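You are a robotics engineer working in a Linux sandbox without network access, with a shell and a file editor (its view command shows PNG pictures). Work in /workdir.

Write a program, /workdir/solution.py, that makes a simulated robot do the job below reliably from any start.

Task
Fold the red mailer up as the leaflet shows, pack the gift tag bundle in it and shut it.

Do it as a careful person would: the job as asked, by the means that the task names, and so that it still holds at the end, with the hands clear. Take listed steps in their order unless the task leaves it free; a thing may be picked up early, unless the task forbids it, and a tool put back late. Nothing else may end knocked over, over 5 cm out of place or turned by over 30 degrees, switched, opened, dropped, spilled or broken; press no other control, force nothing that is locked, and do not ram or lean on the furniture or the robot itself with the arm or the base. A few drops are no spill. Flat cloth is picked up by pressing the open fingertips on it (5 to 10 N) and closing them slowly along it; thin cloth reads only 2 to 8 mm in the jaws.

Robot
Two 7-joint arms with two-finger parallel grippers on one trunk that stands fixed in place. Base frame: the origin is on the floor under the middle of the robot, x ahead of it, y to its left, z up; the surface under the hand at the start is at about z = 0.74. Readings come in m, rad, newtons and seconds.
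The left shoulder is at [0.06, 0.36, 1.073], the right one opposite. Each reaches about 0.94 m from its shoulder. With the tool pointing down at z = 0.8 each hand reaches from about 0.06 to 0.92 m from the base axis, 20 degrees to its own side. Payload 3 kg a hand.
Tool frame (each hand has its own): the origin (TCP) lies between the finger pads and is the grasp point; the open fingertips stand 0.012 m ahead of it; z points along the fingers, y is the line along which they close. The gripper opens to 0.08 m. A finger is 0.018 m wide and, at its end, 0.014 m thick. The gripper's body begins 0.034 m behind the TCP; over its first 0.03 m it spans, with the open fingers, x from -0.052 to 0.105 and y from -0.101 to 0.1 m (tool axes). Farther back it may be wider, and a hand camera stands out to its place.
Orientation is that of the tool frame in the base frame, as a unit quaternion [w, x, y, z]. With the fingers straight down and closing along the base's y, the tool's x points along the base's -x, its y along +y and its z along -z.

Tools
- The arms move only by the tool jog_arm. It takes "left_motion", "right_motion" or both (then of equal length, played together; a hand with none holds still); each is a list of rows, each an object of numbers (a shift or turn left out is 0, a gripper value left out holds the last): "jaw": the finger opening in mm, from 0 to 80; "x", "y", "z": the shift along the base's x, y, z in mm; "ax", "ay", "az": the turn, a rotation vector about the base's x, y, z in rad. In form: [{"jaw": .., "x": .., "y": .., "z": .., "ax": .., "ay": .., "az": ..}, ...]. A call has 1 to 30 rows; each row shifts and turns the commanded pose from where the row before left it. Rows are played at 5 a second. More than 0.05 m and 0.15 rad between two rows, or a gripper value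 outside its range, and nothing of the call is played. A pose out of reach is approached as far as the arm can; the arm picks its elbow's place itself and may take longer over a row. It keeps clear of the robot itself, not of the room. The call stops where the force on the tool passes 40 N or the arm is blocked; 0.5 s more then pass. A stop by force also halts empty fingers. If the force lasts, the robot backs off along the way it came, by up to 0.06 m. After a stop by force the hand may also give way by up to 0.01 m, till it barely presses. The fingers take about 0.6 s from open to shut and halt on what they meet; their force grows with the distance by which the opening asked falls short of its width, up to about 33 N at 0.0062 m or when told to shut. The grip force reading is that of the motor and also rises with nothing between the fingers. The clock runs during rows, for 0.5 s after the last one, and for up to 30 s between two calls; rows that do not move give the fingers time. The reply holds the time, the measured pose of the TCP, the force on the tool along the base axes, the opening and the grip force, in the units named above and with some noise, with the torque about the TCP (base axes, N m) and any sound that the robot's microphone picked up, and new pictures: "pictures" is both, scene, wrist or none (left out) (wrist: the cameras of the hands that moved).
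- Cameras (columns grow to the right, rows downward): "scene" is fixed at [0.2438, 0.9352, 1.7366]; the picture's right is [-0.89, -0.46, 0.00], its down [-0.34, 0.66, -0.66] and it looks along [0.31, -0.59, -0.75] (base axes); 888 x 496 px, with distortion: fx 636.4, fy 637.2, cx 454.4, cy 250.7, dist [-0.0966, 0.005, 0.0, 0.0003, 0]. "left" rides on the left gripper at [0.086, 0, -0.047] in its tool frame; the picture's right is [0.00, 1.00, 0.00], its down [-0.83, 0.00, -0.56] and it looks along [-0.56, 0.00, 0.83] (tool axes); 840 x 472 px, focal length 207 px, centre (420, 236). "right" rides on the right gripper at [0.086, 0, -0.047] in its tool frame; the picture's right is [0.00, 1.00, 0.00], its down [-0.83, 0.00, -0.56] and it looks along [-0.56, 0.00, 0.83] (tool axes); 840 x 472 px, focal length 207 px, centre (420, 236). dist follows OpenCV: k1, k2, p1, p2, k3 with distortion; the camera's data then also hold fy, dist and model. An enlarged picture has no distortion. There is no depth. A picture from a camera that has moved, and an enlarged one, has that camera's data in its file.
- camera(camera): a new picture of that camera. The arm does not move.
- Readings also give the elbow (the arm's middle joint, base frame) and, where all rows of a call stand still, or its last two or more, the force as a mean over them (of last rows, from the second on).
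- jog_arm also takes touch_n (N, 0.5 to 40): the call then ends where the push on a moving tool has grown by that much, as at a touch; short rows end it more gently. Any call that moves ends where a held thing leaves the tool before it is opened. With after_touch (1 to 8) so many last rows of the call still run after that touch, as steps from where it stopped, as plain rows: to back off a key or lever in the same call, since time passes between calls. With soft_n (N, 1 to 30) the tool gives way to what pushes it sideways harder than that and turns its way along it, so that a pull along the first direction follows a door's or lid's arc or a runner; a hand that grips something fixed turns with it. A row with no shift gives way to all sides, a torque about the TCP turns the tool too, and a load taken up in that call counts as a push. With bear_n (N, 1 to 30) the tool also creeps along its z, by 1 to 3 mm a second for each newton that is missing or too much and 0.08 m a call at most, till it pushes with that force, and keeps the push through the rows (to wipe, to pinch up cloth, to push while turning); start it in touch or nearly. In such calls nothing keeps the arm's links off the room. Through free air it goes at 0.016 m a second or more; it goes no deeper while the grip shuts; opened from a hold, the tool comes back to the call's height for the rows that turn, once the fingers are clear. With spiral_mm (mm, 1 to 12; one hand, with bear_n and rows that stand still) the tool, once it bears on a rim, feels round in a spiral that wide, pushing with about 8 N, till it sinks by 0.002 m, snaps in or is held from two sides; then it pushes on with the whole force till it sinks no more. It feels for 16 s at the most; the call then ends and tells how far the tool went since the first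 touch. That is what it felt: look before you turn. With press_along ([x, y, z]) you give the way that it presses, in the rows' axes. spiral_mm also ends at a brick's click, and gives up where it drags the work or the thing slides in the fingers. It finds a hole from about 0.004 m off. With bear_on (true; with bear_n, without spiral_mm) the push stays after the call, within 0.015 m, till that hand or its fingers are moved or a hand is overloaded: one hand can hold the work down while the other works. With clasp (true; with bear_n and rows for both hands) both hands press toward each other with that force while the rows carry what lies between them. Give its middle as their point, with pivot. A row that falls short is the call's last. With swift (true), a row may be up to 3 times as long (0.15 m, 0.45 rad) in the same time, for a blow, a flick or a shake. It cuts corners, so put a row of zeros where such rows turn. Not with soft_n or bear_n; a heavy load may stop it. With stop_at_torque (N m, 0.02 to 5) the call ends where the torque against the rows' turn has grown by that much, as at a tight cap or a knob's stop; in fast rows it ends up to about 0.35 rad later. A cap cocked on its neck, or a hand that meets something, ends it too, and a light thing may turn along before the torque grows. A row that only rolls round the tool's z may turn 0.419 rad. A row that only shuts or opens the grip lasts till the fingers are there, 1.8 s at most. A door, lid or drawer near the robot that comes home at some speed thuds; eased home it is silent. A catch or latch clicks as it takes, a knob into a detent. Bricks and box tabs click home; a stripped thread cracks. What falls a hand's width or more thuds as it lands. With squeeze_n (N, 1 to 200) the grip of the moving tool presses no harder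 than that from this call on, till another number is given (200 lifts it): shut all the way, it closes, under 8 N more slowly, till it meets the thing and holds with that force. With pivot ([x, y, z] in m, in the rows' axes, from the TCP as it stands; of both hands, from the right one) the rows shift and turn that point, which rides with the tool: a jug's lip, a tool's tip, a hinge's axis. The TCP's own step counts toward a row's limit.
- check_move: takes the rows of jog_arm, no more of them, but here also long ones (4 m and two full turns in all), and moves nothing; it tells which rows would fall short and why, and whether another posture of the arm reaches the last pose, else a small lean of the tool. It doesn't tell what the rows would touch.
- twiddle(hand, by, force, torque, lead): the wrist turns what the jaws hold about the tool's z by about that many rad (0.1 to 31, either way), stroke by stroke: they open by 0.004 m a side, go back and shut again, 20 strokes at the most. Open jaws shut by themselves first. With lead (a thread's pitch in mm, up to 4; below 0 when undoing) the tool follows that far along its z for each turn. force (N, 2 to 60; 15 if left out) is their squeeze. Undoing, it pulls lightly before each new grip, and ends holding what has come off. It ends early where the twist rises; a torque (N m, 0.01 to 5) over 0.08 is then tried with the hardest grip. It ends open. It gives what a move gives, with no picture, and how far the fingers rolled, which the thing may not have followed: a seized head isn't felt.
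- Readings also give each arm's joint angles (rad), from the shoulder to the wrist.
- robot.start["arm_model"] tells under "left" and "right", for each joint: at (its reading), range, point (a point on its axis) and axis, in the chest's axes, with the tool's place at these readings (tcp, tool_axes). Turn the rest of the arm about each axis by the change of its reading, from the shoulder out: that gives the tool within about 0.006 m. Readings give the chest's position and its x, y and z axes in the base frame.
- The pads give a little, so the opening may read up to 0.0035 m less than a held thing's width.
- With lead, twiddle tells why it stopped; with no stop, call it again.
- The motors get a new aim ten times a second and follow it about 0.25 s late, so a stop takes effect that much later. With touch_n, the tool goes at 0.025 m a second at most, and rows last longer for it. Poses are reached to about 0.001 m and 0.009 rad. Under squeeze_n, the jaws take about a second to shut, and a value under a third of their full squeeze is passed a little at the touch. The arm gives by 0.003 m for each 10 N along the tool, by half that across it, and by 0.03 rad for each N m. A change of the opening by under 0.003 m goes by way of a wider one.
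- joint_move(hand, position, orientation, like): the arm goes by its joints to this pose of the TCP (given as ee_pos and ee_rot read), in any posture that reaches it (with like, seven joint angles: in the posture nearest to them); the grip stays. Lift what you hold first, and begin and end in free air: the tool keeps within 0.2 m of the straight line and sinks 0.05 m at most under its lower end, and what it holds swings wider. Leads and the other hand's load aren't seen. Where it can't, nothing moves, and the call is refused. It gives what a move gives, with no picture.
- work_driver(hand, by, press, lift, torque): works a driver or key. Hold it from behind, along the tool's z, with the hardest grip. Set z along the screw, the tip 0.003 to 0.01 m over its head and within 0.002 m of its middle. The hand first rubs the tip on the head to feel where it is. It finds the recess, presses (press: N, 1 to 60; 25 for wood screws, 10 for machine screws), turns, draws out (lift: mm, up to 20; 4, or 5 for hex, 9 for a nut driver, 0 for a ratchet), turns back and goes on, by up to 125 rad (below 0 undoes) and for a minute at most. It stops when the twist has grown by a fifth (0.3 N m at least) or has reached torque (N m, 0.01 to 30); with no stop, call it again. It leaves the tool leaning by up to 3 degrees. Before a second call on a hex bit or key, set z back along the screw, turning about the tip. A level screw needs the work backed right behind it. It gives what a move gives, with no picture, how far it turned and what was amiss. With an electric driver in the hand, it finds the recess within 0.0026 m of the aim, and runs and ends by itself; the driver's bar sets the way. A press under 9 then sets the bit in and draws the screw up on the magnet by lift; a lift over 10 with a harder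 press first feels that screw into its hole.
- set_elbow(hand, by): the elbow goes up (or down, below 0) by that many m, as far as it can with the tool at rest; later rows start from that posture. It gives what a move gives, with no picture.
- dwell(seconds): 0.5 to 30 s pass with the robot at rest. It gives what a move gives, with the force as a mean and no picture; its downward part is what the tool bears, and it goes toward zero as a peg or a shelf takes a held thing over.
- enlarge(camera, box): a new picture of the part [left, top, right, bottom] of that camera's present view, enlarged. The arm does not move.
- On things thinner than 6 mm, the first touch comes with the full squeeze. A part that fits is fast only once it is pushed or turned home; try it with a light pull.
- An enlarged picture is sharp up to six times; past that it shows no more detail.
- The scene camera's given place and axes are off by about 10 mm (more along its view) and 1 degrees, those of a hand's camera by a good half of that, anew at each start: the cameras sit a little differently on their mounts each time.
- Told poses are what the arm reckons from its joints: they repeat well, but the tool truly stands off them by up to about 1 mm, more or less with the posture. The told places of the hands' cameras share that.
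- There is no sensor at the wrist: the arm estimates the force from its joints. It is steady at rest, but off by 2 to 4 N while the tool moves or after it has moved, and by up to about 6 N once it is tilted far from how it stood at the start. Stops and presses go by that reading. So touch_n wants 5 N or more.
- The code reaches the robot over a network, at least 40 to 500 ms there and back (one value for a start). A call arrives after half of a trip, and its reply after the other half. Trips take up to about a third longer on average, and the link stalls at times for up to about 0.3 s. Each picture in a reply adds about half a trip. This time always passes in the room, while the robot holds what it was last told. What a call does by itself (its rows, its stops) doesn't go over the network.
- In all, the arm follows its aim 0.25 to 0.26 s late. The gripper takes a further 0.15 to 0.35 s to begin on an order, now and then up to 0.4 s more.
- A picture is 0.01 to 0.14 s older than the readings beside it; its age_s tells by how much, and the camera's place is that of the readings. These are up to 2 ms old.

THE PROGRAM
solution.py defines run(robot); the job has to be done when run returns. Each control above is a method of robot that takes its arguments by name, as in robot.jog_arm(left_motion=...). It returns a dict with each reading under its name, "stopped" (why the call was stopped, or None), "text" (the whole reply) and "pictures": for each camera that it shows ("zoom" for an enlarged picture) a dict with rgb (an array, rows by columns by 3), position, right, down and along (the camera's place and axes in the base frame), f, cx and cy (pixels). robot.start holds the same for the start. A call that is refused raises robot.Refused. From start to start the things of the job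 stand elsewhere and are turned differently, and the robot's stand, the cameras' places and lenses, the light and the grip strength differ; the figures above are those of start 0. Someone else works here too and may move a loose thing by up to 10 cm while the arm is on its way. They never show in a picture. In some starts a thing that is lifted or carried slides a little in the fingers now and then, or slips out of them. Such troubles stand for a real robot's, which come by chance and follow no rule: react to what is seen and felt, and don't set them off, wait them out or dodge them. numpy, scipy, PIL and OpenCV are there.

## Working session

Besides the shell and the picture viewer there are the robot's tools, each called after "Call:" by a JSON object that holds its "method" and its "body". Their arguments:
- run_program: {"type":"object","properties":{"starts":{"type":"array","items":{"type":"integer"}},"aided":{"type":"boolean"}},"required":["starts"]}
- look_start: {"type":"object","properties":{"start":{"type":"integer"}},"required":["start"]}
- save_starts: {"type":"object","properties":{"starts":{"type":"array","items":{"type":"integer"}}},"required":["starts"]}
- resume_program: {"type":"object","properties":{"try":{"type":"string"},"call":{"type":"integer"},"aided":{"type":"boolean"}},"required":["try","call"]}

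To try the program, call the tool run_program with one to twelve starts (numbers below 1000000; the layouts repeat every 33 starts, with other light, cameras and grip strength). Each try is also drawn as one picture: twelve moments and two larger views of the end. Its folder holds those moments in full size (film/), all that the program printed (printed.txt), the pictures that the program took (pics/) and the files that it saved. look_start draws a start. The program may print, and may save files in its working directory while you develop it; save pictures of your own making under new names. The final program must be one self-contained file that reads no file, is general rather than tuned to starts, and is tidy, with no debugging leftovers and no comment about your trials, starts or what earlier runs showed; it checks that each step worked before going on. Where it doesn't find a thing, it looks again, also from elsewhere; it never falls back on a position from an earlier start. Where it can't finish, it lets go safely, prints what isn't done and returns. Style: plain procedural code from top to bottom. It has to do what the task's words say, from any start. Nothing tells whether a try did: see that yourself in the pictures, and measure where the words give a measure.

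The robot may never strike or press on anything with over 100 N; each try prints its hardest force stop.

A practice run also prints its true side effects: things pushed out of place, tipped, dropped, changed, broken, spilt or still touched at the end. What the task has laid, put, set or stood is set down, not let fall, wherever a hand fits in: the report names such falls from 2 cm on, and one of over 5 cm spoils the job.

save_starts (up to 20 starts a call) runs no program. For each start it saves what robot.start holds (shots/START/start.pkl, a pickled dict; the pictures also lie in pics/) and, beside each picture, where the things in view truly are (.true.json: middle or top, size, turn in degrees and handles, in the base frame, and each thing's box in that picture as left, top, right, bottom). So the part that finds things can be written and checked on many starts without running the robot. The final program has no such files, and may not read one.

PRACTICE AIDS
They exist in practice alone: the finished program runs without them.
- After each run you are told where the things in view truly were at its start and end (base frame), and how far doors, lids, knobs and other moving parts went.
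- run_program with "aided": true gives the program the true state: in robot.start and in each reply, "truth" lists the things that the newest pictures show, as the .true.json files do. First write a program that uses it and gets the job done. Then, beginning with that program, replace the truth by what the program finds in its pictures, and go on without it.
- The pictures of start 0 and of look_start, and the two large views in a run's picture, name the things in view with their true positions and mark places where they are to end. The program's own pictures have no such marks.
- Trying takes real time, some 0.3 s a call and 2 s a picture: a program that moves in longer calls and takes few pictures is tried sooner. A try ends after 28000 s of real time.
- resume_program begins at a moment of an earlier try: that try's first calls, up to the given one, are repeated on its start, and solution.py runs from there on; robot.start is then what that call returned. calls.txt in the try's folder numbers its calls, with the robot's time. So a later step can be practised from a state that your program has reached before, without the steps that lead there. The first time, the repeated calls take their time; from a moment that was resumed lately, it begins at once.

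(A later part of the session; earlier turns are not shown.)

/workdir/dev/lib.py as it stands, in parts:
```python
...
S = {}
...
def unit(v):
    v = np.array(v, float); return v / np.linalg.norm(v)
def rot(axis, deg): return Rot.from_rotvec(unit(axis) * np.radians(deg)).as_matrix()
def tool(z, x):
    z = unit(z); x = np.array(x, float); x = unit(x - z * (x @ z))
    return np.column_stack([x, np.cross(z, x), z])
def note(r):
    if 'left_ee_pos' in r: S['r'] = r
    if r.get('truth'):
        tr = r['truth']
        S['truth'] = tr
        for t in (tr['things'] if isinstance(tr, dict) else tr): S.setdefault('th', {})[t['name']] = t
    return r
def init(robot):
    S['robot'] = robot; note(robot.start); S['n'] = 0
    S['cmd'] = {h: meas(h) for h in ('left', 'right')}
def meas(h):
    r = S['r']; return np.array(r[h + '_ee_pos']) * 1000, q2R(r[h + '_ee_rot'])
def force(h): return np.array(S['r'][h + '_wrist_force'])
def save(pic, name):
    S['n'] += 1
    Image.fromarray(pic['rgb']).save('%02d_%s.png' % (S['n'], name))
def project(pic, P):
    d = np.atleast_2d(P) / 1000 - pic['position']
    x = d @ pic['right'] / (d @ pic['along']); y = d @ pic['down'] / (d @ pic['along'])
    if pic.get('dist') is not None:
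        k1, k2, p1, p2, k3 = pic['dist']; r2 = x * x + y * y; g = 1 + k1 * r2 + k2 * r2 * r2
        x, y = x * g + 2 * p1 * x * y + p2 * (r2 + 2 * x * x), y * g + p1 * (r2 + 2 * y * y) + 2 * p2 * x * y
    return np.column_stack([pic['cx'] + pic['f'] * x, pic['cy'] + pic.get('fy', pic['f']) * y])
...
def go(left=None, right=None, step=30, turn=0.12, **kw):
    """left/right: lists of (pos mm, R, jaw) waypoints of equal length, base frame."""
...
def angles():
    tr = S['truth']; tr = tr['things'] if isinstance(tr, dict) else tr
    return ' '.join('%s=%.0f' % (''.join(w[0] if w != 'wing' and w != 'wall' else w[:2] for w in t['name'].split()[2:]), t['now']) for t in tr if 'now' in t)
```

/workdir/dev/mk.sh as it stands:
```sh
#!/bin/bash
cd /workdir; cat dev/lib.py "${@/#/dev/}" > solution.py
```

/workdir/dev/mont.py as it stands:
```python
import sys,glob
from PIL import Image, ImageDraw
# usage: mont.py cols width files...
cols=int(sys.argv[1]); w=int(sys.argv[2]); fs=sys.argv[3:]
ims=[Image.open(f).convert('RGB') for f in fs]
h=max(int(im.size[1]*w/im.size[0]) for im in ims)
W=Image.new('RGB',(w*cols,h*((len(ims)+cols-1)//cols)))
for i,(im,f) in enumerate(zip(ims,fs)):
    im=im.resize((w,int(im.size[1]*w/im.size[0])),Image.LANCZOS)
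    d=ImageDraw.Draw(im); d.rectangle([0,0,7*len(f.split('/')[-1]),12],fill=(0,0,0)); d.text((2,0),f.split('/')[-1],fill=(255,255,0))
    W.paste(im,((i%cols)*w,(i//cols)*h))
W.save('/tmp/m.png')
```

View /tmp/m.png

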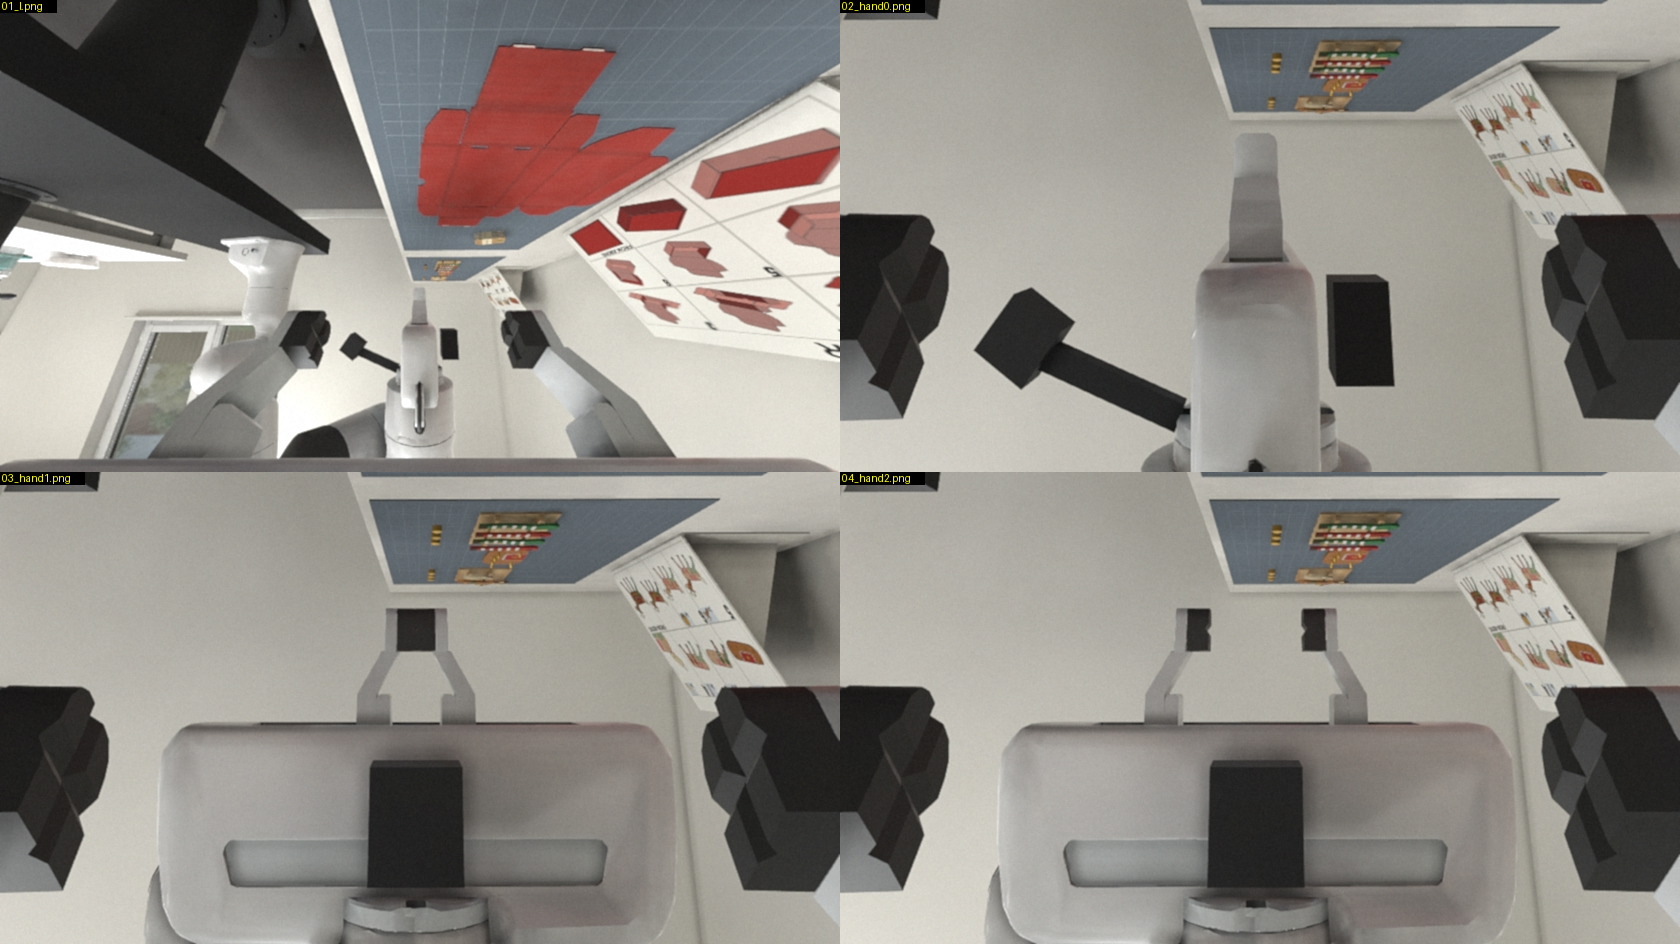

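```bash
cd /workdir; cat >> dev/lib.py <<'E'
MODEL = {'': (0, 0), 'back wall:pivot': (0, 53.5), 'front wall:pivot': (0, -53.5), 'left outer wall:pivot': (-85.85, 0), 'right outer wall:pivot': (85.85, 0)}
def set_frame(c, yaw):
    S['c'] = np.array([c[0], c[1], 740.]); S['B'] = rot([0, 0, 1], yaw)
def frame_from_truth():
    tr = S['truth']; th = {t['name']: t for t in tr}
    A, Bp = [], []
    for k, p in MODEL.items():
        n = ('red mailer ' + k.split(':')[0]).strip()
        if n in th: A.append(p); Bp.append(np.array(th[n]['pivot' if k else 'centre'][:2]) * 1000)
    if len(A) < 3: print('frame: too few', len(A)); return
    A = np.array(A, float); Bp = np.array(Bp); a0 = A - A.mean(0); b0 = Bp - Bp.mean(0)
    a = np.degrees(np.arctan2((a0[:, 0] * b0[:, 1] - a0[:, 1] * b0[:, 0]).sum(), (a0 * b0).sum()))
    set_frame(Bp.mean(0) - rot([0, 0, 1], a)[:2, :2] @ A.mean(0), a)
    print('frame', S['c'], round(a, 2))
def W(tip, R, jaw=None, off=(0, 0, 12)):
    """waypoint: tool point `off` at box point `tip`, orientation R in box axes"""
    Rw = S['B'] @ R
    p = S['c'] + S['B'] @ np.array(tip, float) - Rw @ np.array(off, float)
    return (p, Rw, jaw)
def where(h, off=(0, 0, 12)):
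    p, R = meas(h); return S['B'].T @ (p + R @ np.array(off, float) - S['c'])
def fbox(h): return S['B'].T @ force(h)
def ori(cam_az, lean=0, roll=0):
    """fingers down, camera side toward cam_az (deg in box plane); lean>0 tips the wrist away from the camera; roll about tool x"""
    R = tool([0, 0, -1], [1, 0, 0])
    return rot([0, 0, 1], cam_az) @ rot([0, 1, 0], -lean) @ rot([1, 0, 0], roll) @ R
def look(name=None, cam='scene', at=(0, 0, 20), half=70):
    robot = S['robot']
    if cam == 'scene': pic = S.setdefault('scenepic', robot.start['pictures'].get('scene') or robot.camera(camera='scene')['pictures']['scene'])
    else:
        p, R = meas(cam); pic = dict(position=(p + R @ np.array([86, 0, -47.])) / 1000, right=R[:, 1], down=R @ unit([-0.8275, 0, -0.5615]), along=R @ unit([-0.5615, 0, 0.8275]), f=206.8, cx=420, cy=236)
    c = project(pic, S['c'] + S['B'] @ np.array(at, float))[0]
    w, h = (888, 496) if cam == 'scene' else (840, 472)
    hw = half * 16 / 9; cx = np.clip(c[0], hw, w - hw); cy = np.clip(c[1], half, h - half)
    r = note(robot.enlarge(camera=cam, box=[int(cx - hw), int(cy - half), int(cx + hw), int(cy + half)]))
    if name: save(r['pictures']['zoom'], name)
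    return r
def say(tag):
    print(tag, 't=%.0f' % S['r']['t'], 'L', where('left'), fbox('left'), 'R', where('right'), fbox('right'), '|', angles())
    for l in S['r']['text'].split('\n'):
        if 'sound' in l or 'click' in l or 'heard' in l: print('   ', l)
E
cat > dev/e2.py <<'E'
def run(robot):
    init(robot); frame_from_truth()
    RL = ori(0, 30); RR = ori(-90, 0)
    go(left=[W([-70,20,100],RL,40)], right=[W([90,-125,100],RR,0)], step=45)
    go(left=[W([-70,20,8],RL,40,(-9,0,12))], right=[W([60,-125,8],RR,0)])
    say('above')
    r = go(right=[W([60,-125,-3],RR,0)], step=1, touch_n=6); say('touch mat')
    print(r['text'])
    r = note(robot.dwell(seconds=1)); say('dwell')
    r = note(robot.jog_arm(right_motion=[{}]*3)); say('zero rows')
    r = note(robot.jog_arm(right_motion=[{'z':-1},{},{}])); say('-1')
    r = note(robot.jog_arm(right_motion=[{'z':-1},{},{}])); say('-1')
    r = note(robot.jog_arm(right_motion=[{},{},{}])); say('0')
    for i in range(6):
        r = note(robot.jog_arm(right_motion=[{'z':1},{},{}])); say('+1')
    go(left=[W([-70,20,2],RL,40,(-9,0,12))]); say('left near')
    r = note(robot.jog_arm(left_motion=[{}]*8, bear_n=15, bear_on=True, press_along=[0,0,-1])); say('bear')
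    print(r['text'])
    r = note(robot.dwell(seconds=1)); say('dwell')
    look('a')
E
dev/mk.sh e2.py
```

```text
(no output)
```

Call:
{"method": "run_program", "body": {"starts": [27], "aided": true}}

```text
start 27: the program ran to its end; ended at 29 s after 18 calls; force stops 0; side effects: tag mailer is still touched; tag mailer back is still touched; picture: runs/005_start27/film.png
truly, at the start (base frame, m): red mailer middle [0.623, -0.002, 0.741], turned -93.0 degrees; gift tag bundle middle [0.718, -0.264, 0.751], turned -164.0 degrees; red mailer inside top [0.627, -0.002, 0.742], turned -93.0 degrees; red mailer left front ear middle [0.552, 0.108, 0.741], turned to -0.0 degrees (shut 90.0, open 0.0); red mailer left wall top middle [0.63, 0.136, 0.741], turned to 0.0 degrees (shut 90.0, open 0.0); red mailer left inner wall middle [0.632, 0.163, 0.741], turned to 0.0 degrees (shut 90.0, open 0.0); red mailer left outer wall middle [0.629, 0.109, 0.741], turned to -0.0 degrees (shut 90.0, open 0.0); red mailer left back ear middle [0.706, 0.101, 0.741], turned to 0.0 degrees (shut 90.0, open 0.0); red mailer front wall middle [0.545, 0.002, 0.741], turned to 0.0 degrees (shut 90.0, open 0.0); red mailer right inner wall middle [0.615, -0.167, 0.741], turned to 0.0 degrees (shut 90.0, open 0.0); red mailer right front ear middle [0.541, -0.104, 0.741], turned to -0.0 degrees (shut 90.0, open 0.0); red mailer right wall top middle [0.617, -0.14, 0.741], turned to 0.0 degrees (shut 90.0, open 0.0); red mailer back wall middle [0.702, -0.006, 0.741], turned to -0.0 degrees (shut 90.0, open 0.0); red mailer right outer wall middle [0.618, -0.113, 0.741], turned to -0.0 degrees (shut 90.0, open 0.0); red mailer left lid wing middle [0.786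, 0.086, 0.741], turned to 0.0 degrees (shut 90.0, open 0.0); red mailer lid middle [0.779, -0.01, 0.741], turned to -0.0 degrees (shut 90.0, open 0.0)
truly, at the end (base frame, m): red mailer middle [0.624, -0.002, 0.741], turned -93.0 degrees; gift tag bundle middle [0.718, -0.264, 0.751], turned -164.0 degrees; red mailer inside top [0.628, -0.002, 0.742], turned -93.0 degrees; red mailer left outer wall middle [0.629, 0.109, 0.741], turned to 0.0 degrees (shut 90.0, open 0.0); red mailer right front ear middle [0.542, -0.104, 0.741], turned to -0.0 degrees (shut 90.0, open 0.0); red mailer left back ear middle [0.706, 0.101, 0.741], turned to 0.0 degrees (shut 90.0, open 0.0); red mailer left wall top middle [0.631, 0.136, 0.741], turned to -0.0 degrees (shut 90.0, open 0.0); red mailer front wall middle [0.546, 0.002, 0.741], turned to 0.0 degrees (shut 90.0, open 0.0); red mailer back wall middle [0.702, -0.006, 0.741], turned to 0.0 degrees (shut 90.0, open 0.0); red mailer left inner wall middle [0.632, 0.163, 0.741], turned to -0.0 degrees (shut 90.0, open 0.0); red mailer left front ear middle [0.552, 0.108, 0.741], turned to 0.0 degrees (shut 90.0, open 0.0); red mailer right outer wall middle [0.618, -0.113, 0.741], turned to 0.0 degrees (shut 90.0, open 0.0); red mailer left lid wing middle [0.786, 0.086, 0.741], turned to 0.0 degrees (shut 90.0, open 0.0); red mailer right wall top middle [0.617, -0.14, 0.741], turned to -0.0 degrees (shut 90.0, open 0.0); red mailer lid middle [0.779, -0.01, 0.741], turned to -0.0 degrees (shut 90.0, open 0.0); red mailer right inner wall middle [0.615, -0.167, 0.741], turned to -0.0 degrees (shut 90.0, open 0.0)
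truly, parts that move: red mailer left front ear turns from 90 (shut) to 0 (open) degrees: -0 at the start, -0 to -0 on the way, 0 at the end; red mailer left wall top turns from 90 (shut) to 0 (open) degrees: 0 at the start, 0 to 0 on the way, -0 at the end; red mailer left inner wall turns from 90 (shut) to 0 (open) degrees: 0 at the start, 0 to 0 on the way, -0 at the end; red mailer left outer wall turns from 90 (shut) to 0 (open) degrees: -0 at the start, -0 to -0 on the way, 0 at the end; red mailer left back ear turns from 90 (shut) to 0 (open) degrees: 0 at the start, 0 to 0 on the way, 0 at the end; red mailer front wall turns from 90 (shut) to 0 (open) degrees: 0 at the start, 0 to 0 on the way, 0 at the end; red mailer right inner wall turns from 90 (shut) to 0 (open) degrees: 0 at the start, 0 to 0 on the way, -0 at the end; red mailer right front ear turns from 90 (shut) to 0 (open) degrees: -0 at the start, -0 to -0 on the way, -0 at the end
=0 bwa=-0 liwa=0 lfe=-0 rowa=-0 llwi=0 rwat=0 l=-0 riwa=0
+1 t=18 L [-62.71  20.3   13.22] [-0.37 -0.62 -1.2 ] R [  59.7  -124.25    0.3 ] [ 0.68 -1.47 -0.7 ] | lowa=-0 rfe=-0 lbe=0 lwat=0 fwa=0 bwa=-0 liwa=0 lfe=-0 rowa=-0 llwi=0 rwat=0 l=-0 riwa=0
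+1 t=20 L [-62.71  20.3   13.22] [-0.08 -0.4  -1.2 ] R [  59.6  -124.25    1.3 ] [ 0.76 -1.06  0.2 ] | lowa=-0 rfe=-0 lbe=0 lwat=0 fwa=0 bwa=-0 liwa=0 lfe=-0 rowa=-0 llwi=0 rwat=0 l=-0 riwa=0
+1 t=21 L [-62.71  20.3   13.22] [-0.3   0.08 -1.  ] R [  59.91 -124.34    2.3 ] [-0.56 -0.83 -1.  ] | lowa=-0 rfe=-0 lbe=0 lwat=0 fwa=0 bwa=-0 liwa=0 lfe=-0 rowa=-0 llwi=0 rwat=0 l=-0 riwa=0
+1 t=22 L [-62.71  20.3   13.22] [-0.49 -0.13 -1.5 ] R [  59.9  -124.24    3.2 ] [ 0.03 -0.5  -0.7 ] | lowa=-0 rfe=-0 lbe=0 lwat=0 fwa=0 bwa=-0 liwa=0 lfe=-0 rowa=-0 llwi=0 rwat=0 l=-0 riwa=0
+1 t=24 L [-62.71  20.3   13.22] [-0.69 -0.24 -1.6 ] R [  59.71 -124.35    4.2 ] [ 0.36 -1.08 -1.4 ] | lowa=-0 rfe=-0 lbe=0 lwat=0 fwa=0 bwa=-0 liwa=0 lfe=-0 rowa=-0 llwi=0 rwat=0 l=-0 riwa=0
left near t=25 L [-62.61  20.34   7.52] [ 0.21 -0.19 -1.8 ] R [  59.71 -124.35    4.2 ] [ 0.72 -0.36 -1.5 ] | lowa=-0 rfe=-0 lbe=0 lwat=0 fwa=0 bwa=-0 liwa=0 lfe=-0 rowa=-0 llwi=0 rwat=0 l=-0 riwa=0
bear t=27 L [-62.63  20.83   6.32] [-1.55 -6.89 14.7 ] R [  59.72 -124.62    4.5 ] [ 0.52 -0.37 -1.4 ] | lowa=0 rfe=-0 lbe=0 lwat=-0 fwa=0 bwa=0 liwa=-0 lfe=0 rowa=0 llwi=0 rwat=-0 l=-0 riwa=-0
t: 26.9
left_ee_pos: [0.6477, 0.0659, 0.7567]
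left_ee_rot: [-0.188, -0.664, 0.701, -0.179]
left_wrist_force: [-6.8, 1.9, 14.7]
left_mean force: [-6.79, 1.95, 13.76]
left_still pressing with: 15
left_wrist_torque: [-0.07, 0.02, -0.07]
left_width: 0.04
left_grip_force: 0.1
left_joint angles: [0.264, 0.799, 0.159, 1.798, 0.829, 0.532, 1.162]
left_elbow: [0.33, 0.2729, 1.2349]
right_ee_pos: [0.4959, -0.0549, 0.7565]
right_ee_rot: [0.0, 0.025, 1.0, 0.0]
right_wrist_force: [-0.4, -0.5, -1.4]
right_mean force: [-0.11, -0.5, -1.32]
right_wrist_torque: [0.12, 0.01, 0.02]
right_width: 0.0
right_grip_force: 18.9
right_joint angles: [0.415, 0.569, 0.162, 2.232, -0.251, 0.358, 0.841]
right_elbow: [0.273, -0.2509, 1.295]
left joints allow a turn about the tool's z of: [5.934, -1.047]
chest position: [-0.0004, 0.0001, 1.0731]
chest axes: [[1.0, 0.0, 0.0005], [0.0, 1.0, 0.0], [-0.0005, 0.0, 1.0]]
dwell t=29 L [-62.54  20.93   6.32] [-1.45 -6.88 14.7 ] R [  59.72 -124.62    4.5 ] [ 0.3  -0.08 -1.4 ] | lowa=0 rfe=-0 lbe=0 lwat=-0 fwa=0 bwa=0 liwa=-0 lfe=0 rowa=0 llwi=0 rwat=-0 l=-0 riwa=-0
```

```bash
cd /workdir; d=$(ls -d runs/* | tail -1); grep -v "joint\|elbow\|chest" $d/printed.txt | cut -c1-260
```

```text
frame [623.4  -1.6 740. ] -92.92
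above t=5 L [-62.32  20.55  13.52] [-0.06  1.1  -0.1 ] R [  59.56 -124.85    7.8 ] [ 0.12 -0.39 -2.2 ] | lowa=-0 rfe=-0 lbe=0 lwat=0 fwa=0 bwa=-0 liwa=0 lfe=-0 rowa=-0 llwi=0 rwat=0 l=-0 riwa=0
STOPPED stopped in row 11 (right hand): the force on the tool changed by as much as was asked; the commanded pose now lies on the row's line, as far along as the tool got
touch mat t=8 L [-62.71  20.3   13.22] [-0.87 -0.55 -0.9 ] R [  59.8  -124.24    0.3 ] [ 1.24 -0.84 -0.3 ] | lowa=-0 rfe=-0 lbe=0 lwat=0 fwa=0 bwa=-0 liwa=0 lfe=-0 rowa=-0 llwi=0 rwat=0 l=-0 riwa=0
t: 8.1
left_ee_pos: [0.6472, 0.066, 0.7636]
left_ee_rot: [-0.189, -0.665, 0.701, -0.178]
left_wrist_force: [-0.5, 0.9, -0.9]
left_wrist_torque: [-0.02, -0.18, -0.12]
left_width: 0.04
left_grip_force: 0.0
right_ee_pos: [0.4963, -0.055, 0.7523]
right_ee_rot: [-0.001, 0.025, 1.0, 0.0]
right_wrist_force: [-0.9, -1.2, -0.3]
right_wrist_torque: [0.19, -0.13, 0.18]
right_width: 0.0
right_grip_force: 19.8
stopped in row 11 (right hand): the force on the tool changed by as much as was asked; the commanded pose now lies on the row's line, as far along as the tool got
dwell t=10 L [-62.71  20.33  13.22] [-0.86 -0.74 -1.  ] R [  59.7  -124.25    0.3 ] [ 1.04 -0.85 -0.7 ] | lowa=-0 rfe=-0 lbe=0 lwat=0 fwa=0 bwa=-0 liwa=0 lfe=-0 rowa=-0 llwi=0 rwat=0 l=-0 riwa=0
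zero rows t=11 L [-62.71  20.3   13.22] [-0.57 -0.63 -0.8 ] R [  59.7  -124.25    0.3 ] [ 1.05 -1.05 -0.7 ] | lowa=-0 rfe=-0 lbe=0 lwat=0 fwa=0 bwa=-0 liwa=0 lfe=-0 rowa=-0 llwi=0 rwat=0 l=-0 riwa=0
-1 t=13 L [-62.71  20.33  13.22] [-0.76 -0.74 -1.1 ] R [  59.7  -124.22    0.3 ] [ 2.07 -1.4   2.1 ] | lowa=-0 rfe=-0 lbe=0 lwat=0 fwa=0 bwa=-0 liwa=0 lfe=-0 rowa=-0 llwi=0 rwat=0 l=-0 riwa=0
-1 t=14 L [-62.7   20.23  13.32] [-0.97 -0.65 -1.  ] R [  59.7  -124.22    0.3 ] [ 2.52 -2.37  4.8 ] | lowa=-0 rfe=-0 lbe=0 lwat=0 fwa=0 bwa=-0 liwa=0 lfe=-0 rowa=-0 llwi=0 rwat=0 l=-0 riwa=0
0 t=15 L [-62.7   20.23  13.32] [-0.47 -0.62 -0.9 ] R [  59.7  -124.22    0.3 ] [ 2.63 -2.47  4.8 ] | lowa=-0 rfe=-0 lbe=0 lwat=0 fwa=0 bwa=-0 liwa=0 lfe=-0 rowa=-0 llwi=0 rwat=0 l=-0 riwa=0
+1 t=17 L [-62.71  20.33  13.22] [-0.38 -0.42 -0.9 ] R [  59.7  -124.22    0.3 ] [ 1.6  -2.02  2.5 ] | lowa=-0 rfe=-0 lbe=0 lwat=0 fwa=0 bwa=-0 liwa=0 lfe=-0 rowa=-0 llwi=0 rwat=0 l=-0 riwa=0
+1 t=18 L [-62.71  20.3   13.22] [-0.37 -0.62 -1.2 ] R [  59.7  -124.25    0.3 ] [ 0.68 -1.47 -0.7 ] | lowa=-0 rfe=-0 lbe=0 lwat=0 fwa=0 bwa=-0 liwa=0 lfe=-0 rowa=-0 llwi=0 rwat=0 l=-0 riwa=0
+1 t=20 L [-62.71  20.3   13.22] [-0.08 -0.4  -1.2 ] R [  59.6  -124.25    1.3 ] [ 0.76 -1.06  0.2 ] | lowa=-0 rfe=-0 lbe=0 lwat=0 fwa=0 bwa=-0 liwa=0 lfe=-0 rowa=-0 llwi=0 rwat=0 l=-0 riwa=0
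+1 t=21 L [-62.71  20.3   13.22] [-0.3   0.08 -1.  ] R [  59.91 -124.34    2.3 ] [-0.56 -0.83 -1.  ] | lowa=-0 rfe=-0 lbe=0 lwat=0 fwa=0 bwa=-0 liwa=0 lfe=-0 rowa=-0 llwi=0 rwat=0 l=-0 riwa=0
+1 t=22 L [-62.71  20.3   13.22] [-0.49 -0.13 -1.5 ] R [  59.9  -124.24    3.2 ] [ 0.03 -0.5  -0.7 ] | lowa=-0 rfe=-0 lbe=0 lwat=0 fwa=0 bwa=-0 liwa=0 lfe=-0 rowa=-0 llwi=0 rwat=0 l=-0 riwa=0
+1 t=24 L [-62.71  20.3   13.22] [-0.69 -0.24 -1.6 ] R [  59.71 -124.35    4.2 ] [ 0.36 -1.08 -1.4 ] | lowa=-0 rfe=-0 lbe=0 lwat=0 fwa=0 bwa=-0 liwa=0 lfe=-0 rowa=-0 llwi=0 rwat=0 l=-0 riwa=0
left near t=25 L [-62.61  20.34   7.52] [ 0.21 -0.19 -1.8 ] R [  59.71 -124.35    4.2 ] [ 0.72 -0.36 -1.5 ] | lowa=-0 rfe=-0 lbe=0 lwat=0 fwa=0 bwa=-0 liwa=0 lfe=-0 rowa=-0 llwi=0 rwat=0 l=-0 riwa=0
bear t=27 L [-62.63  20.83   6.32] [-1.55 -6.89 14.7 ] R [  59.72 -124.62    4.5 ] [ 0.52 -0.37 -1.4 ] | lowa=0 rfe=-0 lbe=0 lwat=-0 fwa=0 bwa=0 liwa=-0 lfe=0 rowa=0 llwi=0 rwat=-0 l=-0 riwa=-0
t: 26.9
left_ee_pos: [0.6477, 0.0659, 0.7567]
left_ee_rot: [-0.188, -0.664, 0.701, -0.179]
left_wrist_force: [-6.8, 1.9, 14.7]
left_mean force: [-6.79, 1.95, 13.76]
left_still pressing with: 15
left_wrist_torque: [-0.07, 0.02, -0.07]
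left_width: 0.04
left_grip_force: 0.1
right_ee_pos: [0.4959, -0.0549, 0.7565]
right_ee_rot: [0.0, 0.025, 1.0, 0.0]
right_wrist_force: [-0.4, -0.5, -1.4]
right_mean force: [-0.11, -0.5, -1.32]
right_wrist_torque: [0.12, 0.01, 0.02]
right_width: 0.0
right_grip_force: 18.9
dwell t=29 L [-62.54  20.93   6.32] [-1.45 -6.88 14.7 ] R [  59.72 -124.62    4.5 ] [ 0.3  -0.08 -1.4 ] | lowa=0 rfe=-0 lbe=0 lwat=-0 fwa=0 bwa=0 liwa=-0 lfe=0 rowa=0 llwi=0 rwat=-0 l=-0 riwa=-0
```

```bash
cd /workdir; python3 - <<'E'
s=open('dev/lib.py').read()
s=s.replace("S = {}\n","S = {}\n_print = print\ndef print(*a):\n    with open('log.txt', 'a') as f: _print(*a, file=f)\n",1)
s=s[:s.index('def say(tag)')]+'''def f1(v): return '[' + ' '.join('%.1f' % x for x in v) + ']'
def say(tag, only=None):
    a = angles()
    if only: a = ' '.join(x for x in a.split() if x.split('=')[0] in only.split())
    else: a = ' '.join(sorted(x for x in a.split() if abs(float(x.split('=')[1])) > 0.5))
    m = [t for t in S['truth'] if t['name'] == 'red mailer']
    mm = (f1(S['B'].T @ (np.array(m[0]['centre']) * 1000 - S['c'])) + ' y%.0f t%.0f' % (m[0]['yaw'], m[0]['tilt'])) if m else ''
    print(tag, 't=%.0f' % S['r']['t'], 'L', f1(where('left')), f1(fbox('left')), 'R', f1(where('right')), f1(fbox('right')), '|', a, mm)
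    for l in S['r']['text'].split('\\n'):
        if 'sound' in l or 'click' in l or 'heard' in l: print('   ', l)
'''
open('dev/lib.py','w').write(s)
E
cat > dev/e3.py <<'E'
def run(robot):
    init(robot); frame_from_truth()
    RR = ori(-90, 0); o=(-9,0,12)
    go(right=[W([50,-106,0.5],RR,0,o)]); say('near')
    for v in (-104,-103,-102.5,-102,-101.5,-101):
        go(right=[W([50,v,0.5],RR,0,o)]); say('v%.1f'%v)
    for a in (3,6,10,15,20,30,40,50,60):
        r=47.8; t=np.radians(a)
        go(right=[W([50,-53.5-r*np.cos(t),0.5+r*np.sin(t)],RR,0,o)], step=2); say('a%d'%a)
        if a in (10,30,60): look('a%d'%a, 'right', (50,-90,10), 80); say('  looked')
    go(right=[W([50,-130,45],RR,0,o)], step=10); say('back')
    look('end'); say('end')
E
dev/mk.sh e3.py
```

```text
(no output)
```

Call:
{"method": "resume_program", "body": {"try": "runs/005_start27", "call": 18, "aided": true}}

```text
start 27: the program ran to its end; ended at 54 s after 22 calls; force stops 0; side effects: tag mailer is still touched; tag mailer back is still touched; picture: runs/006_start27/film.png
truly, at the start (base frame, m): red mailer middle [0.623, -0.002, 0.741], turned -93.0 degrees; gift tag bundle middle [0.718, -0.264, 0.751], turned -164.0 degrees; red mailer inside top [0.627, -0.002, 0.742], turned -93.0 degrees; red mailer left front ear middle [0.552, 0.108, 0.741], turned to -0.0 degrees (shut 90.0, open 0.0); red mailer left wall top middle [0.63, 0.136, 0.741], turned to 0.0 degrees (shut 90.0, open 0.0); red mailer left inner wall middle [0.632, 0.163, 0.741], turned to 0.0 degrees (shut 90.0, open 0.0); red mailer left outer wall middle [0.629, 0.109, 0.741], turned to -0.0 degrees (shut 90.0, open 0.0); red mailer left back ear middle [0.706, 0.101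, 0.741], turned to 0.0 degrees (shut 90.0, open 0.0); red mailer front wall middle [0.545, 0.002, 0.741], turned to 0.0 degrees (shut 90.0, open 0.0); red mailer right inner wall middle [0.615, -0.167, 0.741], turned to 0.0 degrees (shut 90.0, open 0.0); red mailer right front ear middle [0.541, -0.104, 0.741], turned to -0.0 degrees (shut 90.0, open 0.0); red mailer right wall top middle [0.617, -0.14, 0.741], turned to 0.0 degrees (shut 90.0, open 0.0); red mailer back wall middle [0.702, -0.006, 0.741], turned to -0.0 degrees (shut 90.0, open 0.0); red mailer right outer wall middle [0.618, -0.113, 0.741], turned to -0.0 degrees (shut 90.0, open 0.0); red mailer left lid wing middle [0.786, 0.086, 0.741], turned to 0.0 degrees (shut 90.0, open 0.0); red mailer lid middle [0.779, -0.01, 0.741], turned to -0.0 degrees (shut 90.0, open 0.0)
truly, at the end (base frame, m): red mailer middle [0.625, -0.002, 0.741], turned -93.0 degrees; gift tag bundle middle [0.718, -0.264, 0.751], turned -164.0 degrees; red mailer inside top [0.629, -0.002, 0.742], turned -93.0 degrees; red mailer left outer wall middle [0.63, 0.109, 0.741], turned to 0.0 degrees (shut 90.0, open 0.0); red mailer left back ear middle [0.707, 0.1, 0.741], turned to 0.0 degrees (shut 90.0, open 0.0); red mailer left wall top middle [0.632, 0.136, 0.741], turned to -0.0 degrees (shut 90.0, open 0.0); red mailer back wall middle [0.703, -0.006, 0.741], turned to 0.0 degrees (shut 90.0, open 0.0); red mailer front wall middle [0.547, 0.002, 0.741], turned to 0.0 degrees (shut 90.0, open 0.0); red mailer left inner wall middle [0.633, 0.163, 0.741], turned to -0.0 degrees (shut 90.0, open 0.0); red mailer right front ear middle [0.543, -0.105, 0.741], turned to -0.0 degrees (shut 90.0, open 0.0); red mailer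 left front ear middle [0.553, 0.108, 0.741], turned to 0.0 degrees (shut 90.0, open 0.0); red mailer left lid wing middle [0.787, 0.086, 0.741], turned to 0.0 degrees (shut 90.0, open 0.0); red mailer lid middle [0.781, -0.01, 0.741], turned to -0.0 degrees (shut 90.0, open 0.0); red mailer right outer wall middle [0.619, -0.113, 0.741], turned to -0.0 degrees (shut 90.0, open 0.0); red mailer right wall top middle [0.618, -0.14, 0.741], turned to -0.0 degrees (shut 90.0, open 0.0); red mailer right back ear middle [0.697, -0.112, 0.741], turned to -0.0 degrees (shut 90.0, open 0.0)
truly, parts that move: red mailer left front ear turns from 90 (shut) to 0 (open) degrees: -0 at the start, -0 to -0 on the way, 0 at the end; red mailer left wall top turns from 90 (shut) to 0 (open) degrees: 0 at the start, 0 to 0 on the way, -0 at the end; red mailer left inner wall turns from 90 (shut) to 0 (open) degrees: 0 at the start, 0 to 0 on the way, -0 at the end; red mailer left outer wall turns from 90 (shut) to 0 (open) degrees: -0 at the start, -0 to -0 on the way, 0 at the end; red mailer left back ear turns from 90 (shut) to 0 (open) degrees: 0 at the start, 0 to 0 on the way, 0 at the end; red mailer front wall turns from 90 (shut) to 0 (open) degrees: 0 at the start, 0 to 0 on the way, 0 at the end; red mailer right inner wall turns from 90 (shut) to 0 (open) degrees: 0 at the start, 0 to 0 on the way, -0 at the end; red mailer right front ear turns from 90 (shut) to 0 (open) degrees: -0 at the start, -0 to -0 on the way, -0 at the end
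```

```bash
cd /workdir; d=$(ls -d runs/* | tail -1); cat $d/log.txt | cut -c1-200; python3 dev/mont.py 2 700 $d/0*.png
```

```text
frame [623.6  -2.  740. ] -93.06
near t=30 L [-63.0 20.6 6.5] [-0.7 -7.2 14.6] R [49.7 -115.3 0.4] [0.5 -2.5 -0.5] |  [-0.0 0.4 1.0] y-93 t0
v-104.0 t=31 L [-63.0 20.6 6.5] [-1.0 -7.4 14.2] R [50.3 -113.1 0.6] [1.1 -0.6 -0.7] |  [-0.0 0.4 1.0] y-93 t0
v-103.0 t=32 L [-63.0 20.6 6.5] [-1.1 -6.3 13.6] R [50.2 -112.2 0.7] [2.0 -0.3 -0.9] |  [-0.0 0.4 1.0] y-93 t0
v-102.5 t=33 L [-63.0 20.7 6.5] [-0.7 -6.2 13.9] R [49.9 -111.8 0.4] [0.9 -2.2 -0.5] |  [-0.0 0.4 1.0] y-93 t0
v-102.0 t=34 L [-63.0 20.8 6.5] [-0.6 -5.8 14.1] R [49.9 -111.7 0.5] [1.0 -2.0 -0.6] |  [-0.0 0.4 1.0] y-93 t0
v-101.5 t=35 L [-62.9 20.9 6.5] [-0.4 -5.2 13.6] R [49.8 -111.5 0.6] [0.7 -2.0 0.3] |  [-0.0 0.4 1.0] y-93 t0
v-101.0 t=36 L [-62.9 21.0 6.5] [-0.8 -5.3 15.3] R [49.8 -111.3 0.7] [0.7 -2.0 0.3] |  [-0.0 0.4 1.0] y-93 t0
a3 t=37 L [-62.8 21.0 6.5] [-0.7 -5.0 15.3] R [49.4 -110.1 3.0] [0.4 -0.2 0.5] |  [-0.1 1.4 1.0] y-93 t0
a6 t=38 L [-62.8 21.1 6.5] [-0.6 -5.2 16.0] R [49.6 -110.0 5.1] [0.3 -0.6 -1.0] |  [-0.1 1.4 1.0] y-93 t0
a10 t=39 L [-62.8 21.1 6.5] [-0.3 -5.6 15.9] R [49.8 -109.0 9.1] [1.7 -1.0 0.2] |  [-0.1 1.4 1.0] y-93 t0
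  looked t=39 L [-62.8 21.1 6.5] [-0.3 -5.6 15.9] R [49.8 -109.0 9.1] [1.7 -1.0 0.2] |  [-0.1 1.4 1.0] y-93 t0
a15 t=41 L [-62.7 21.2 6.5] [-0.0 -4.9 15.5] R [49.8 -109.1 12.8] [0.6 -1.4 -0.4] |  [-0.1 1.4 1.0] y-93 t0
a20 t=42 L [-62.7 21.2 6.5] [-0.4 -4.7 15.7] R [49.4 -107.5 16.5] [-0.2 -0.6 0.5] |  [-0.1 1.4 1.0] y-93 t0
a30 t=44 L [-62.7 21.3 6.5] [-0.4 -4.4 16.1] R [49.0 -104.4 24.4] [1.1 -0.7 -1.0] |  [-0.1 1.4 1.0] y-93 t0
  looked t=44 L [-62.7 21.3 6.5] [-0.4 -4.4 16.1] R [49.0 -104.4 24.4] [1.1 -0.7 -1.0] |  [-0.1 1.4 1.0] y-93 t0
a40 t=46 L [-62.7 21.3 6.5] [-0.5 -4.2 16.0] R [50.2 -98.9 31.8] [1.4 -1.4 -2.5] |  [-0.1 1.4 1.0] y-93 t0
a50 t=48 L [-62.7 21.4 6.5] [-0.4 -4.2 15.8] R [50.2 -93.1 37.6] [0.9 -1.1 -1.3] |  [-0.1 1.4 1.0] y-93 t0
a60 t=50 L [-62.7 21.4 6.5] [-0.9 -4.5 15.9] R [50.3 -85.9 42.6] [0.1 -0.9 -1.4] |  [-0.1 1.4 1.0] y-93 t0
  looked t=50 L [-62.7 21.4 6.5] [-0.9 -4.5 15.9] R [50.3 -85.9 42.6] [0.1 -0.9 -1.4] |  [-0.1 1.4 1.0] y-93 t0
back t=53 L [-62.7 21.5 6.5] [-0.6 -3.5 15.6] R [50.3 -138.9 45.9] [-2.2 -0.3 -0.1] |  [-0.1 1.4 1.0] y-93 t0
end t=53 L [-62.7 21.5 6.5] [-0.6 -3.5 15.6] R [50.3 -138.9 45.9] [-2.2 -0.3 -0.1] |  [-0.1 1.4 1.0] y-93 t0
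```

```bash
cd /workdir; cat > dev/e4.py <<'E'
def run(robot):
    init(robot); frame_from_truth()
    t0=time.time()
    def trial(name, RR, o, jaw, depth, u=50):
        frame_from_truth()
        go(right=[W([u,-112,8],RR,jaw,o),W([u,-106,0.2],RR,jaw,o),W([u,-103+depth,0.2],RR,jaw,o)], step=10); say(name+' push')
        r=49.5-depth
        go(right=[W([u,-53.5-r*np.cos(t),0.2+r*np.sin(t)],RR,jaw,o) for t in np.radians([3,6,9,12,15])]); say(name+' up')
        ok=[t['now'] for t in S['truth'] if t['name'].endswith('front wall')][0]
        if ok>5:
            go(right=[W([u,-53.5-r*np.cos(t),0.2+r*np.sin(t)],RR,jaw,o) for t in np.radians([20,25,30])]); say(name+' 30')
            look(name,'scene'); return True
        go(right=[W([u,-112,12],RR,jaw,o)], step=10)
        print('real',time.time()-t0)
    for d in (2,4):
        if trial('x%d'%d, ori(-90,0), (-9,0,12), 0, d): break
    else:
        RR=ori(180,0,-4)
        print(RR)
        go(right=[W([50,-112,30],RR,60,(0,-30,12))])
        for d in (2,4):
            if trial('pad%d'%d, RR, (0,-30,12), 60, d): break
E
dev/mk.sh e4.py; python3 -c "
exec(open('dev/lib.py').read()); _print(ori(180,0,-4), ori(180,0,-4)@[0,-30,12], ori(180,0,-4)@[0,30,12])"
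```

```text
[[-1.    0.    0.  ]
 [ 0.    1.    0.07]
 [ 0.    0.07 -1.  ]] [ -0.   -29.09 -14.06] [ 0.   30.76 -9.88]
```

```bash
cd /workdir; sed -i 's/RR=ori(180,0,-4)/RR=ori(0,0,2.5)/; s/(0,-30,12)/(0,30,12)/g' dev/e4.py; sed -i "s/if trial('pad%d'%d, RR, (0,30,12), 60, d)/if trial('pad%d'%d, RR, (0,30,12+0.6), 60, d)/" dev/e4.py; dev/mk.sh e4.py; python3 -c "
exec(open('dev/lib.py').read()); R=ori(0,0,2.5); _print(R@[0,30,12], R@[0,-30,12])"
```

```text
[  0.   -29.45 -13.3 ] [  0.    30.49 -10.68]
```

Call:
{"method": "resume_program", "body": {"try": "runs/005_start27", "call": 18, "aided": true}}

```text
start 27: the program ran to its end; ended at 51 s after 13 calls; force stops 2, the hardest at 40 N; side effects: tag mailer is still touched; picture: runs/007_start27/film.png
truly, at the start (base frame, m): red mailer middle [0.623, -0.002, 0.741], turned -93.0 degrees; gift tag bundle middle [0.718, -0.264, 0.751], turned -164.0 degrees; red mailer inside top [0.627, -0.002, 0.742], turned -93.0 degrees; red mailer left front ear middle [0.552, 0.108, 0.741], turned to -0.0 degrees (shut 90.0, open 0.0); red mailer left wall top middle [0.63, 0.136, 0.741], turned to 0.0 degrees (shut 90.0, open 0.0); red mailer left inner wall middle [0.632, 0.163, 0.741], turned to 0.0 degrees (shut 90.0, open 0.0); red mailer left outer wall middle [0.629, 0.109, 0.741], turned to -0.0 degrees (shut 90.0, open 0.0); red mailer left back ear middle [0.706, 0.101, 0.741], turned to 0.0 degrees (shut 90.0, open 0.0); red mailer front wall middle [0.545, 0.002, 0.741], turned to 0.0 degrees (shut 90.0, open 0.0); red mailer right inner wall middle [0.615, -0.167, 0.741], turned to 0.0 degrees (shut 90.0, open 0.0); red mailer right front ear middle [0.541, -0.104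, 0.741], turned to -0.0 degrees (shut 90.0, open 0.0); red mailer right wall top middle [0.617, -0.14, 0.741], turned to 0.0 degrees (shut 90.0, open 0.0); red mailer back wall middle [0.702, -0.006, 0.741], turned to -0.0 degrees (shut 90.0, open 0.0); red mailer right outer wall middle [0.618, -0.113, 0.741], turned to -0.0 degrees (shut 90.0, open 0.0); red mailer left lid wing middle [0.786, 0.086, 0.741], turned to 0.0 degrees (shut 90.0, open 0.0); red mailer lid middle [0.779, -0.01, 0.741], turned to -0.0 degrees (shut 90.0, open 0.0)
truly, at the end (base frame, m): red mailer middle [0.631, -0.003, 0.741], turned -91.0 degrees; gift tag bundle middle [0.718, -0.264, 0.751], turned -164.0 degrees; red mailer inside top [0.635, -0.003, 0.742], turned -91.0 degrees; red mailer left outer wall middle [0.634, 0.108, 0.741], turned to 0.0 degrees (shut 90.0, open 0.0); red mailer front wall middle [0.553, -0.001, 0.741], turned to -0.0 degrees (shut 90.0, open 0.0); red mailer right front ear middle [0.552, -0.108, 0.741], turned to 0.0 degrees (shut 90.0, open 0.0); red mailer left wall top middle [0.635, 0.135, 0.741], turned to -0.0 degrees (shut 90.0, open 0.0); red mailer left back ear middle [0.711, 0.102, 0.741], turned to 0.0 degrees (shut 90.0, open 0.0); red mailer back wall middle [0.71, -0.005, 0.741], turned to 0.0 degrees (shut 90.0, open 0.0); red mailer left inner wall middle [0.636, 0.162, 0.741], turned to -0.0 degrees (shut 90.0, open 0.0); red mailer left front ear middle [0.557, 0.105, 0.741], turned to 0.0 degrees (shut 90.0, open 0.0); red mailer right outer wall middle [0.629, -0.114, 0.741], turned to 0.0 degrees (shut 90.0, open 0.0); red mailer right wall top middle [0.628, -0.141, 0.741], turned to -0.0 degrees (shut 90.0, open 0.0); red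 mailer left lid wing middle [0.792, 0.089, 0.741], turned to 0.0 degrees (shut 90.0, open 0.0); red mailer right inner wall middle [0.627, -0.168, 0.741], turned to -0.0 degrees (shut 90.0, open 0.0); red mailer lid middle [0.787, -0.007, 0.741], turned to 0.0 degrees (shut 90.0, open 0.0)
truly, parts that move: red mailer left front ear turns from 90 (shut) to 0 (open) degrees: -0 at the start, -0 to -0 on the way, 0 at the end; red mailer left wall top turns from 90 (shut) to 0 (open) degrees: 0 at the start, 0 to 0 on the way, -0 at the end; red mailer left inner wall turns from 90 (shut) to 0 (open) degrees: 0 at the start, 0 to 0 on the way, -0 at the end; red mailer left outer wall turns from 90 (shut) to 0 (open) degrees: -0 at the start, -0 to -0 on the way, 0 at the end; red mailer left back ear turns from 90 (shut) to 0 (open) degrees: 0 at the start, 0 to 0 on the way, 0 at the end; red mailer front wall turns from 90 (shut) to 0 (open) degrees: 0 at the start, 0 to 0 on the way, -0 at the end; red mailer right inner wall turns from 90 (shut) to 0 (open) degrees: 0 at the start, 0 to 0 on the way, -0 at the end; red mailer right front ear turns from 90 (shut) to 0 (open) degrees: -0 at the start, -0 to -0 on the way, 0 at the end
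```

```bash
cd /workdir; d=$(ls -d runs/* | tail -1); cat $d/log.txt | cut -c1-200
```

```text
frame [623.6  -2.  740. ] -93.06
frame [623.6  -2.  740. ] -93.06
STOPPED stopped in row 4 (right hand): the force on the tool passed its limit at 40 N (the readings are from after the stop); the commanded pose is now the measured one
x2 push t=31 L [-63.2 20.6 6.8] [-0.1 -1.2 -1.6] R [50.0 -115.7 0.3] [-0.1 -0.2 0.8] |  [-0.0 0.4 1.0] y-93 t0
x2 up t=32 L [-63.0 20.7 6.8] [-0.7 -0.7 -1.6] R [49.4 -108.0 12.9] [-0.2 -1.8 -1.5] |  [-0.1 1.4 1.0] y-93 t0
real 10.520848989486694
frame [624.6  -2.2 740. ] -92.43
STOPPED stopped in row 3 (right hand): the force on the tool passed its limit at 40 N (the readings are from after the stop); the commanded pose is now the measured one
x4 push t=35 L [-62.9 20.2 6.8] [-0.3 -0.4 -2.0] R [50.1 -115.3 0.2] [1.1 -0.9 0.9] |  [-0.2 0.4 1.0] y-93 t0
x4 up t=37 L [-62.9 20.3 6.9] [-0.6 -0.8 -2.0] R [50.0 -106.6 12.6] [1.3 0.3 -0.1] |  [-0.3 2.4 1.0] y-92 t0
real 20.510287523269653
[[ 1.    0.    0.  ]
 [ 0.   -1.    0.04]
 [ 0.   -0.04 -1.  ]]
frame [626.6  -2.  740. ] -92.28
pad2 push t=43 L [-62.6 18.4 6.9] [-1.3 -0.2 -0.4] R [49.6 -71.9 2.9] [0.2 -0.6 -0.7] |  [-0.1 1.4 1.0] y-92 t0
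pad2 up t=45 L [-62.7 18.4 6.9] [-1.0 0.3 -0.1] R [49.8 -70.0 14.7] [-0.3 -1.2 -1.2] |  [-0.1 1.4 1.0] y-92 t0
real 37.4444694519043
frame [628.2  -2.2 740. ] -92.05
pad4 push t=48 L [-62.6 17.1 6.8] [-0.6 0.1 0.0] R [49.5 -70.0 2.3] [0.0 -0.9 0.1] |  [0.7 2.8 1.0] y-91 t0
pad4 up t=49 L [-62.6 17.1 6.8] [-1.0 -0.2 -0.4] R [49.6 -68.2 14.1] [-0.5 -0.4 0.9] |  [0.7 2.8 1.0] y-91 t0
real 46.53408694267273
```

```bash
cd /workdir; python3 - <<'E'
s=open('dev/e4.py').read()
s=s.replace("[W([u,-112,8],RR,jaw,o),W([u,-106,0.2],RR,jaw,o),W([u,-103+depth,0.2],RR,jaw,o)], step=10)",
 "[W([u,-108,5],RR,jaw,o),W([u,-107,2.5],RR,jaw,o),W([u,-106,1.2],RR,jaw,o),W([u,-105,0.6],RR,jaw,o)]+[W([u,v,0.6],RR,jaw,o) for v in np.arange(-104,-103+depth+.1,1)], step=10)")
s=s.replace("0.2+r","0.6+r").replace("(0,30,12+0.6)","(0,30,12+0.5)")
open('dev/e4.py','w').write(s)
E
dev/mk.sh e4.py
```

```text
(no output)
```

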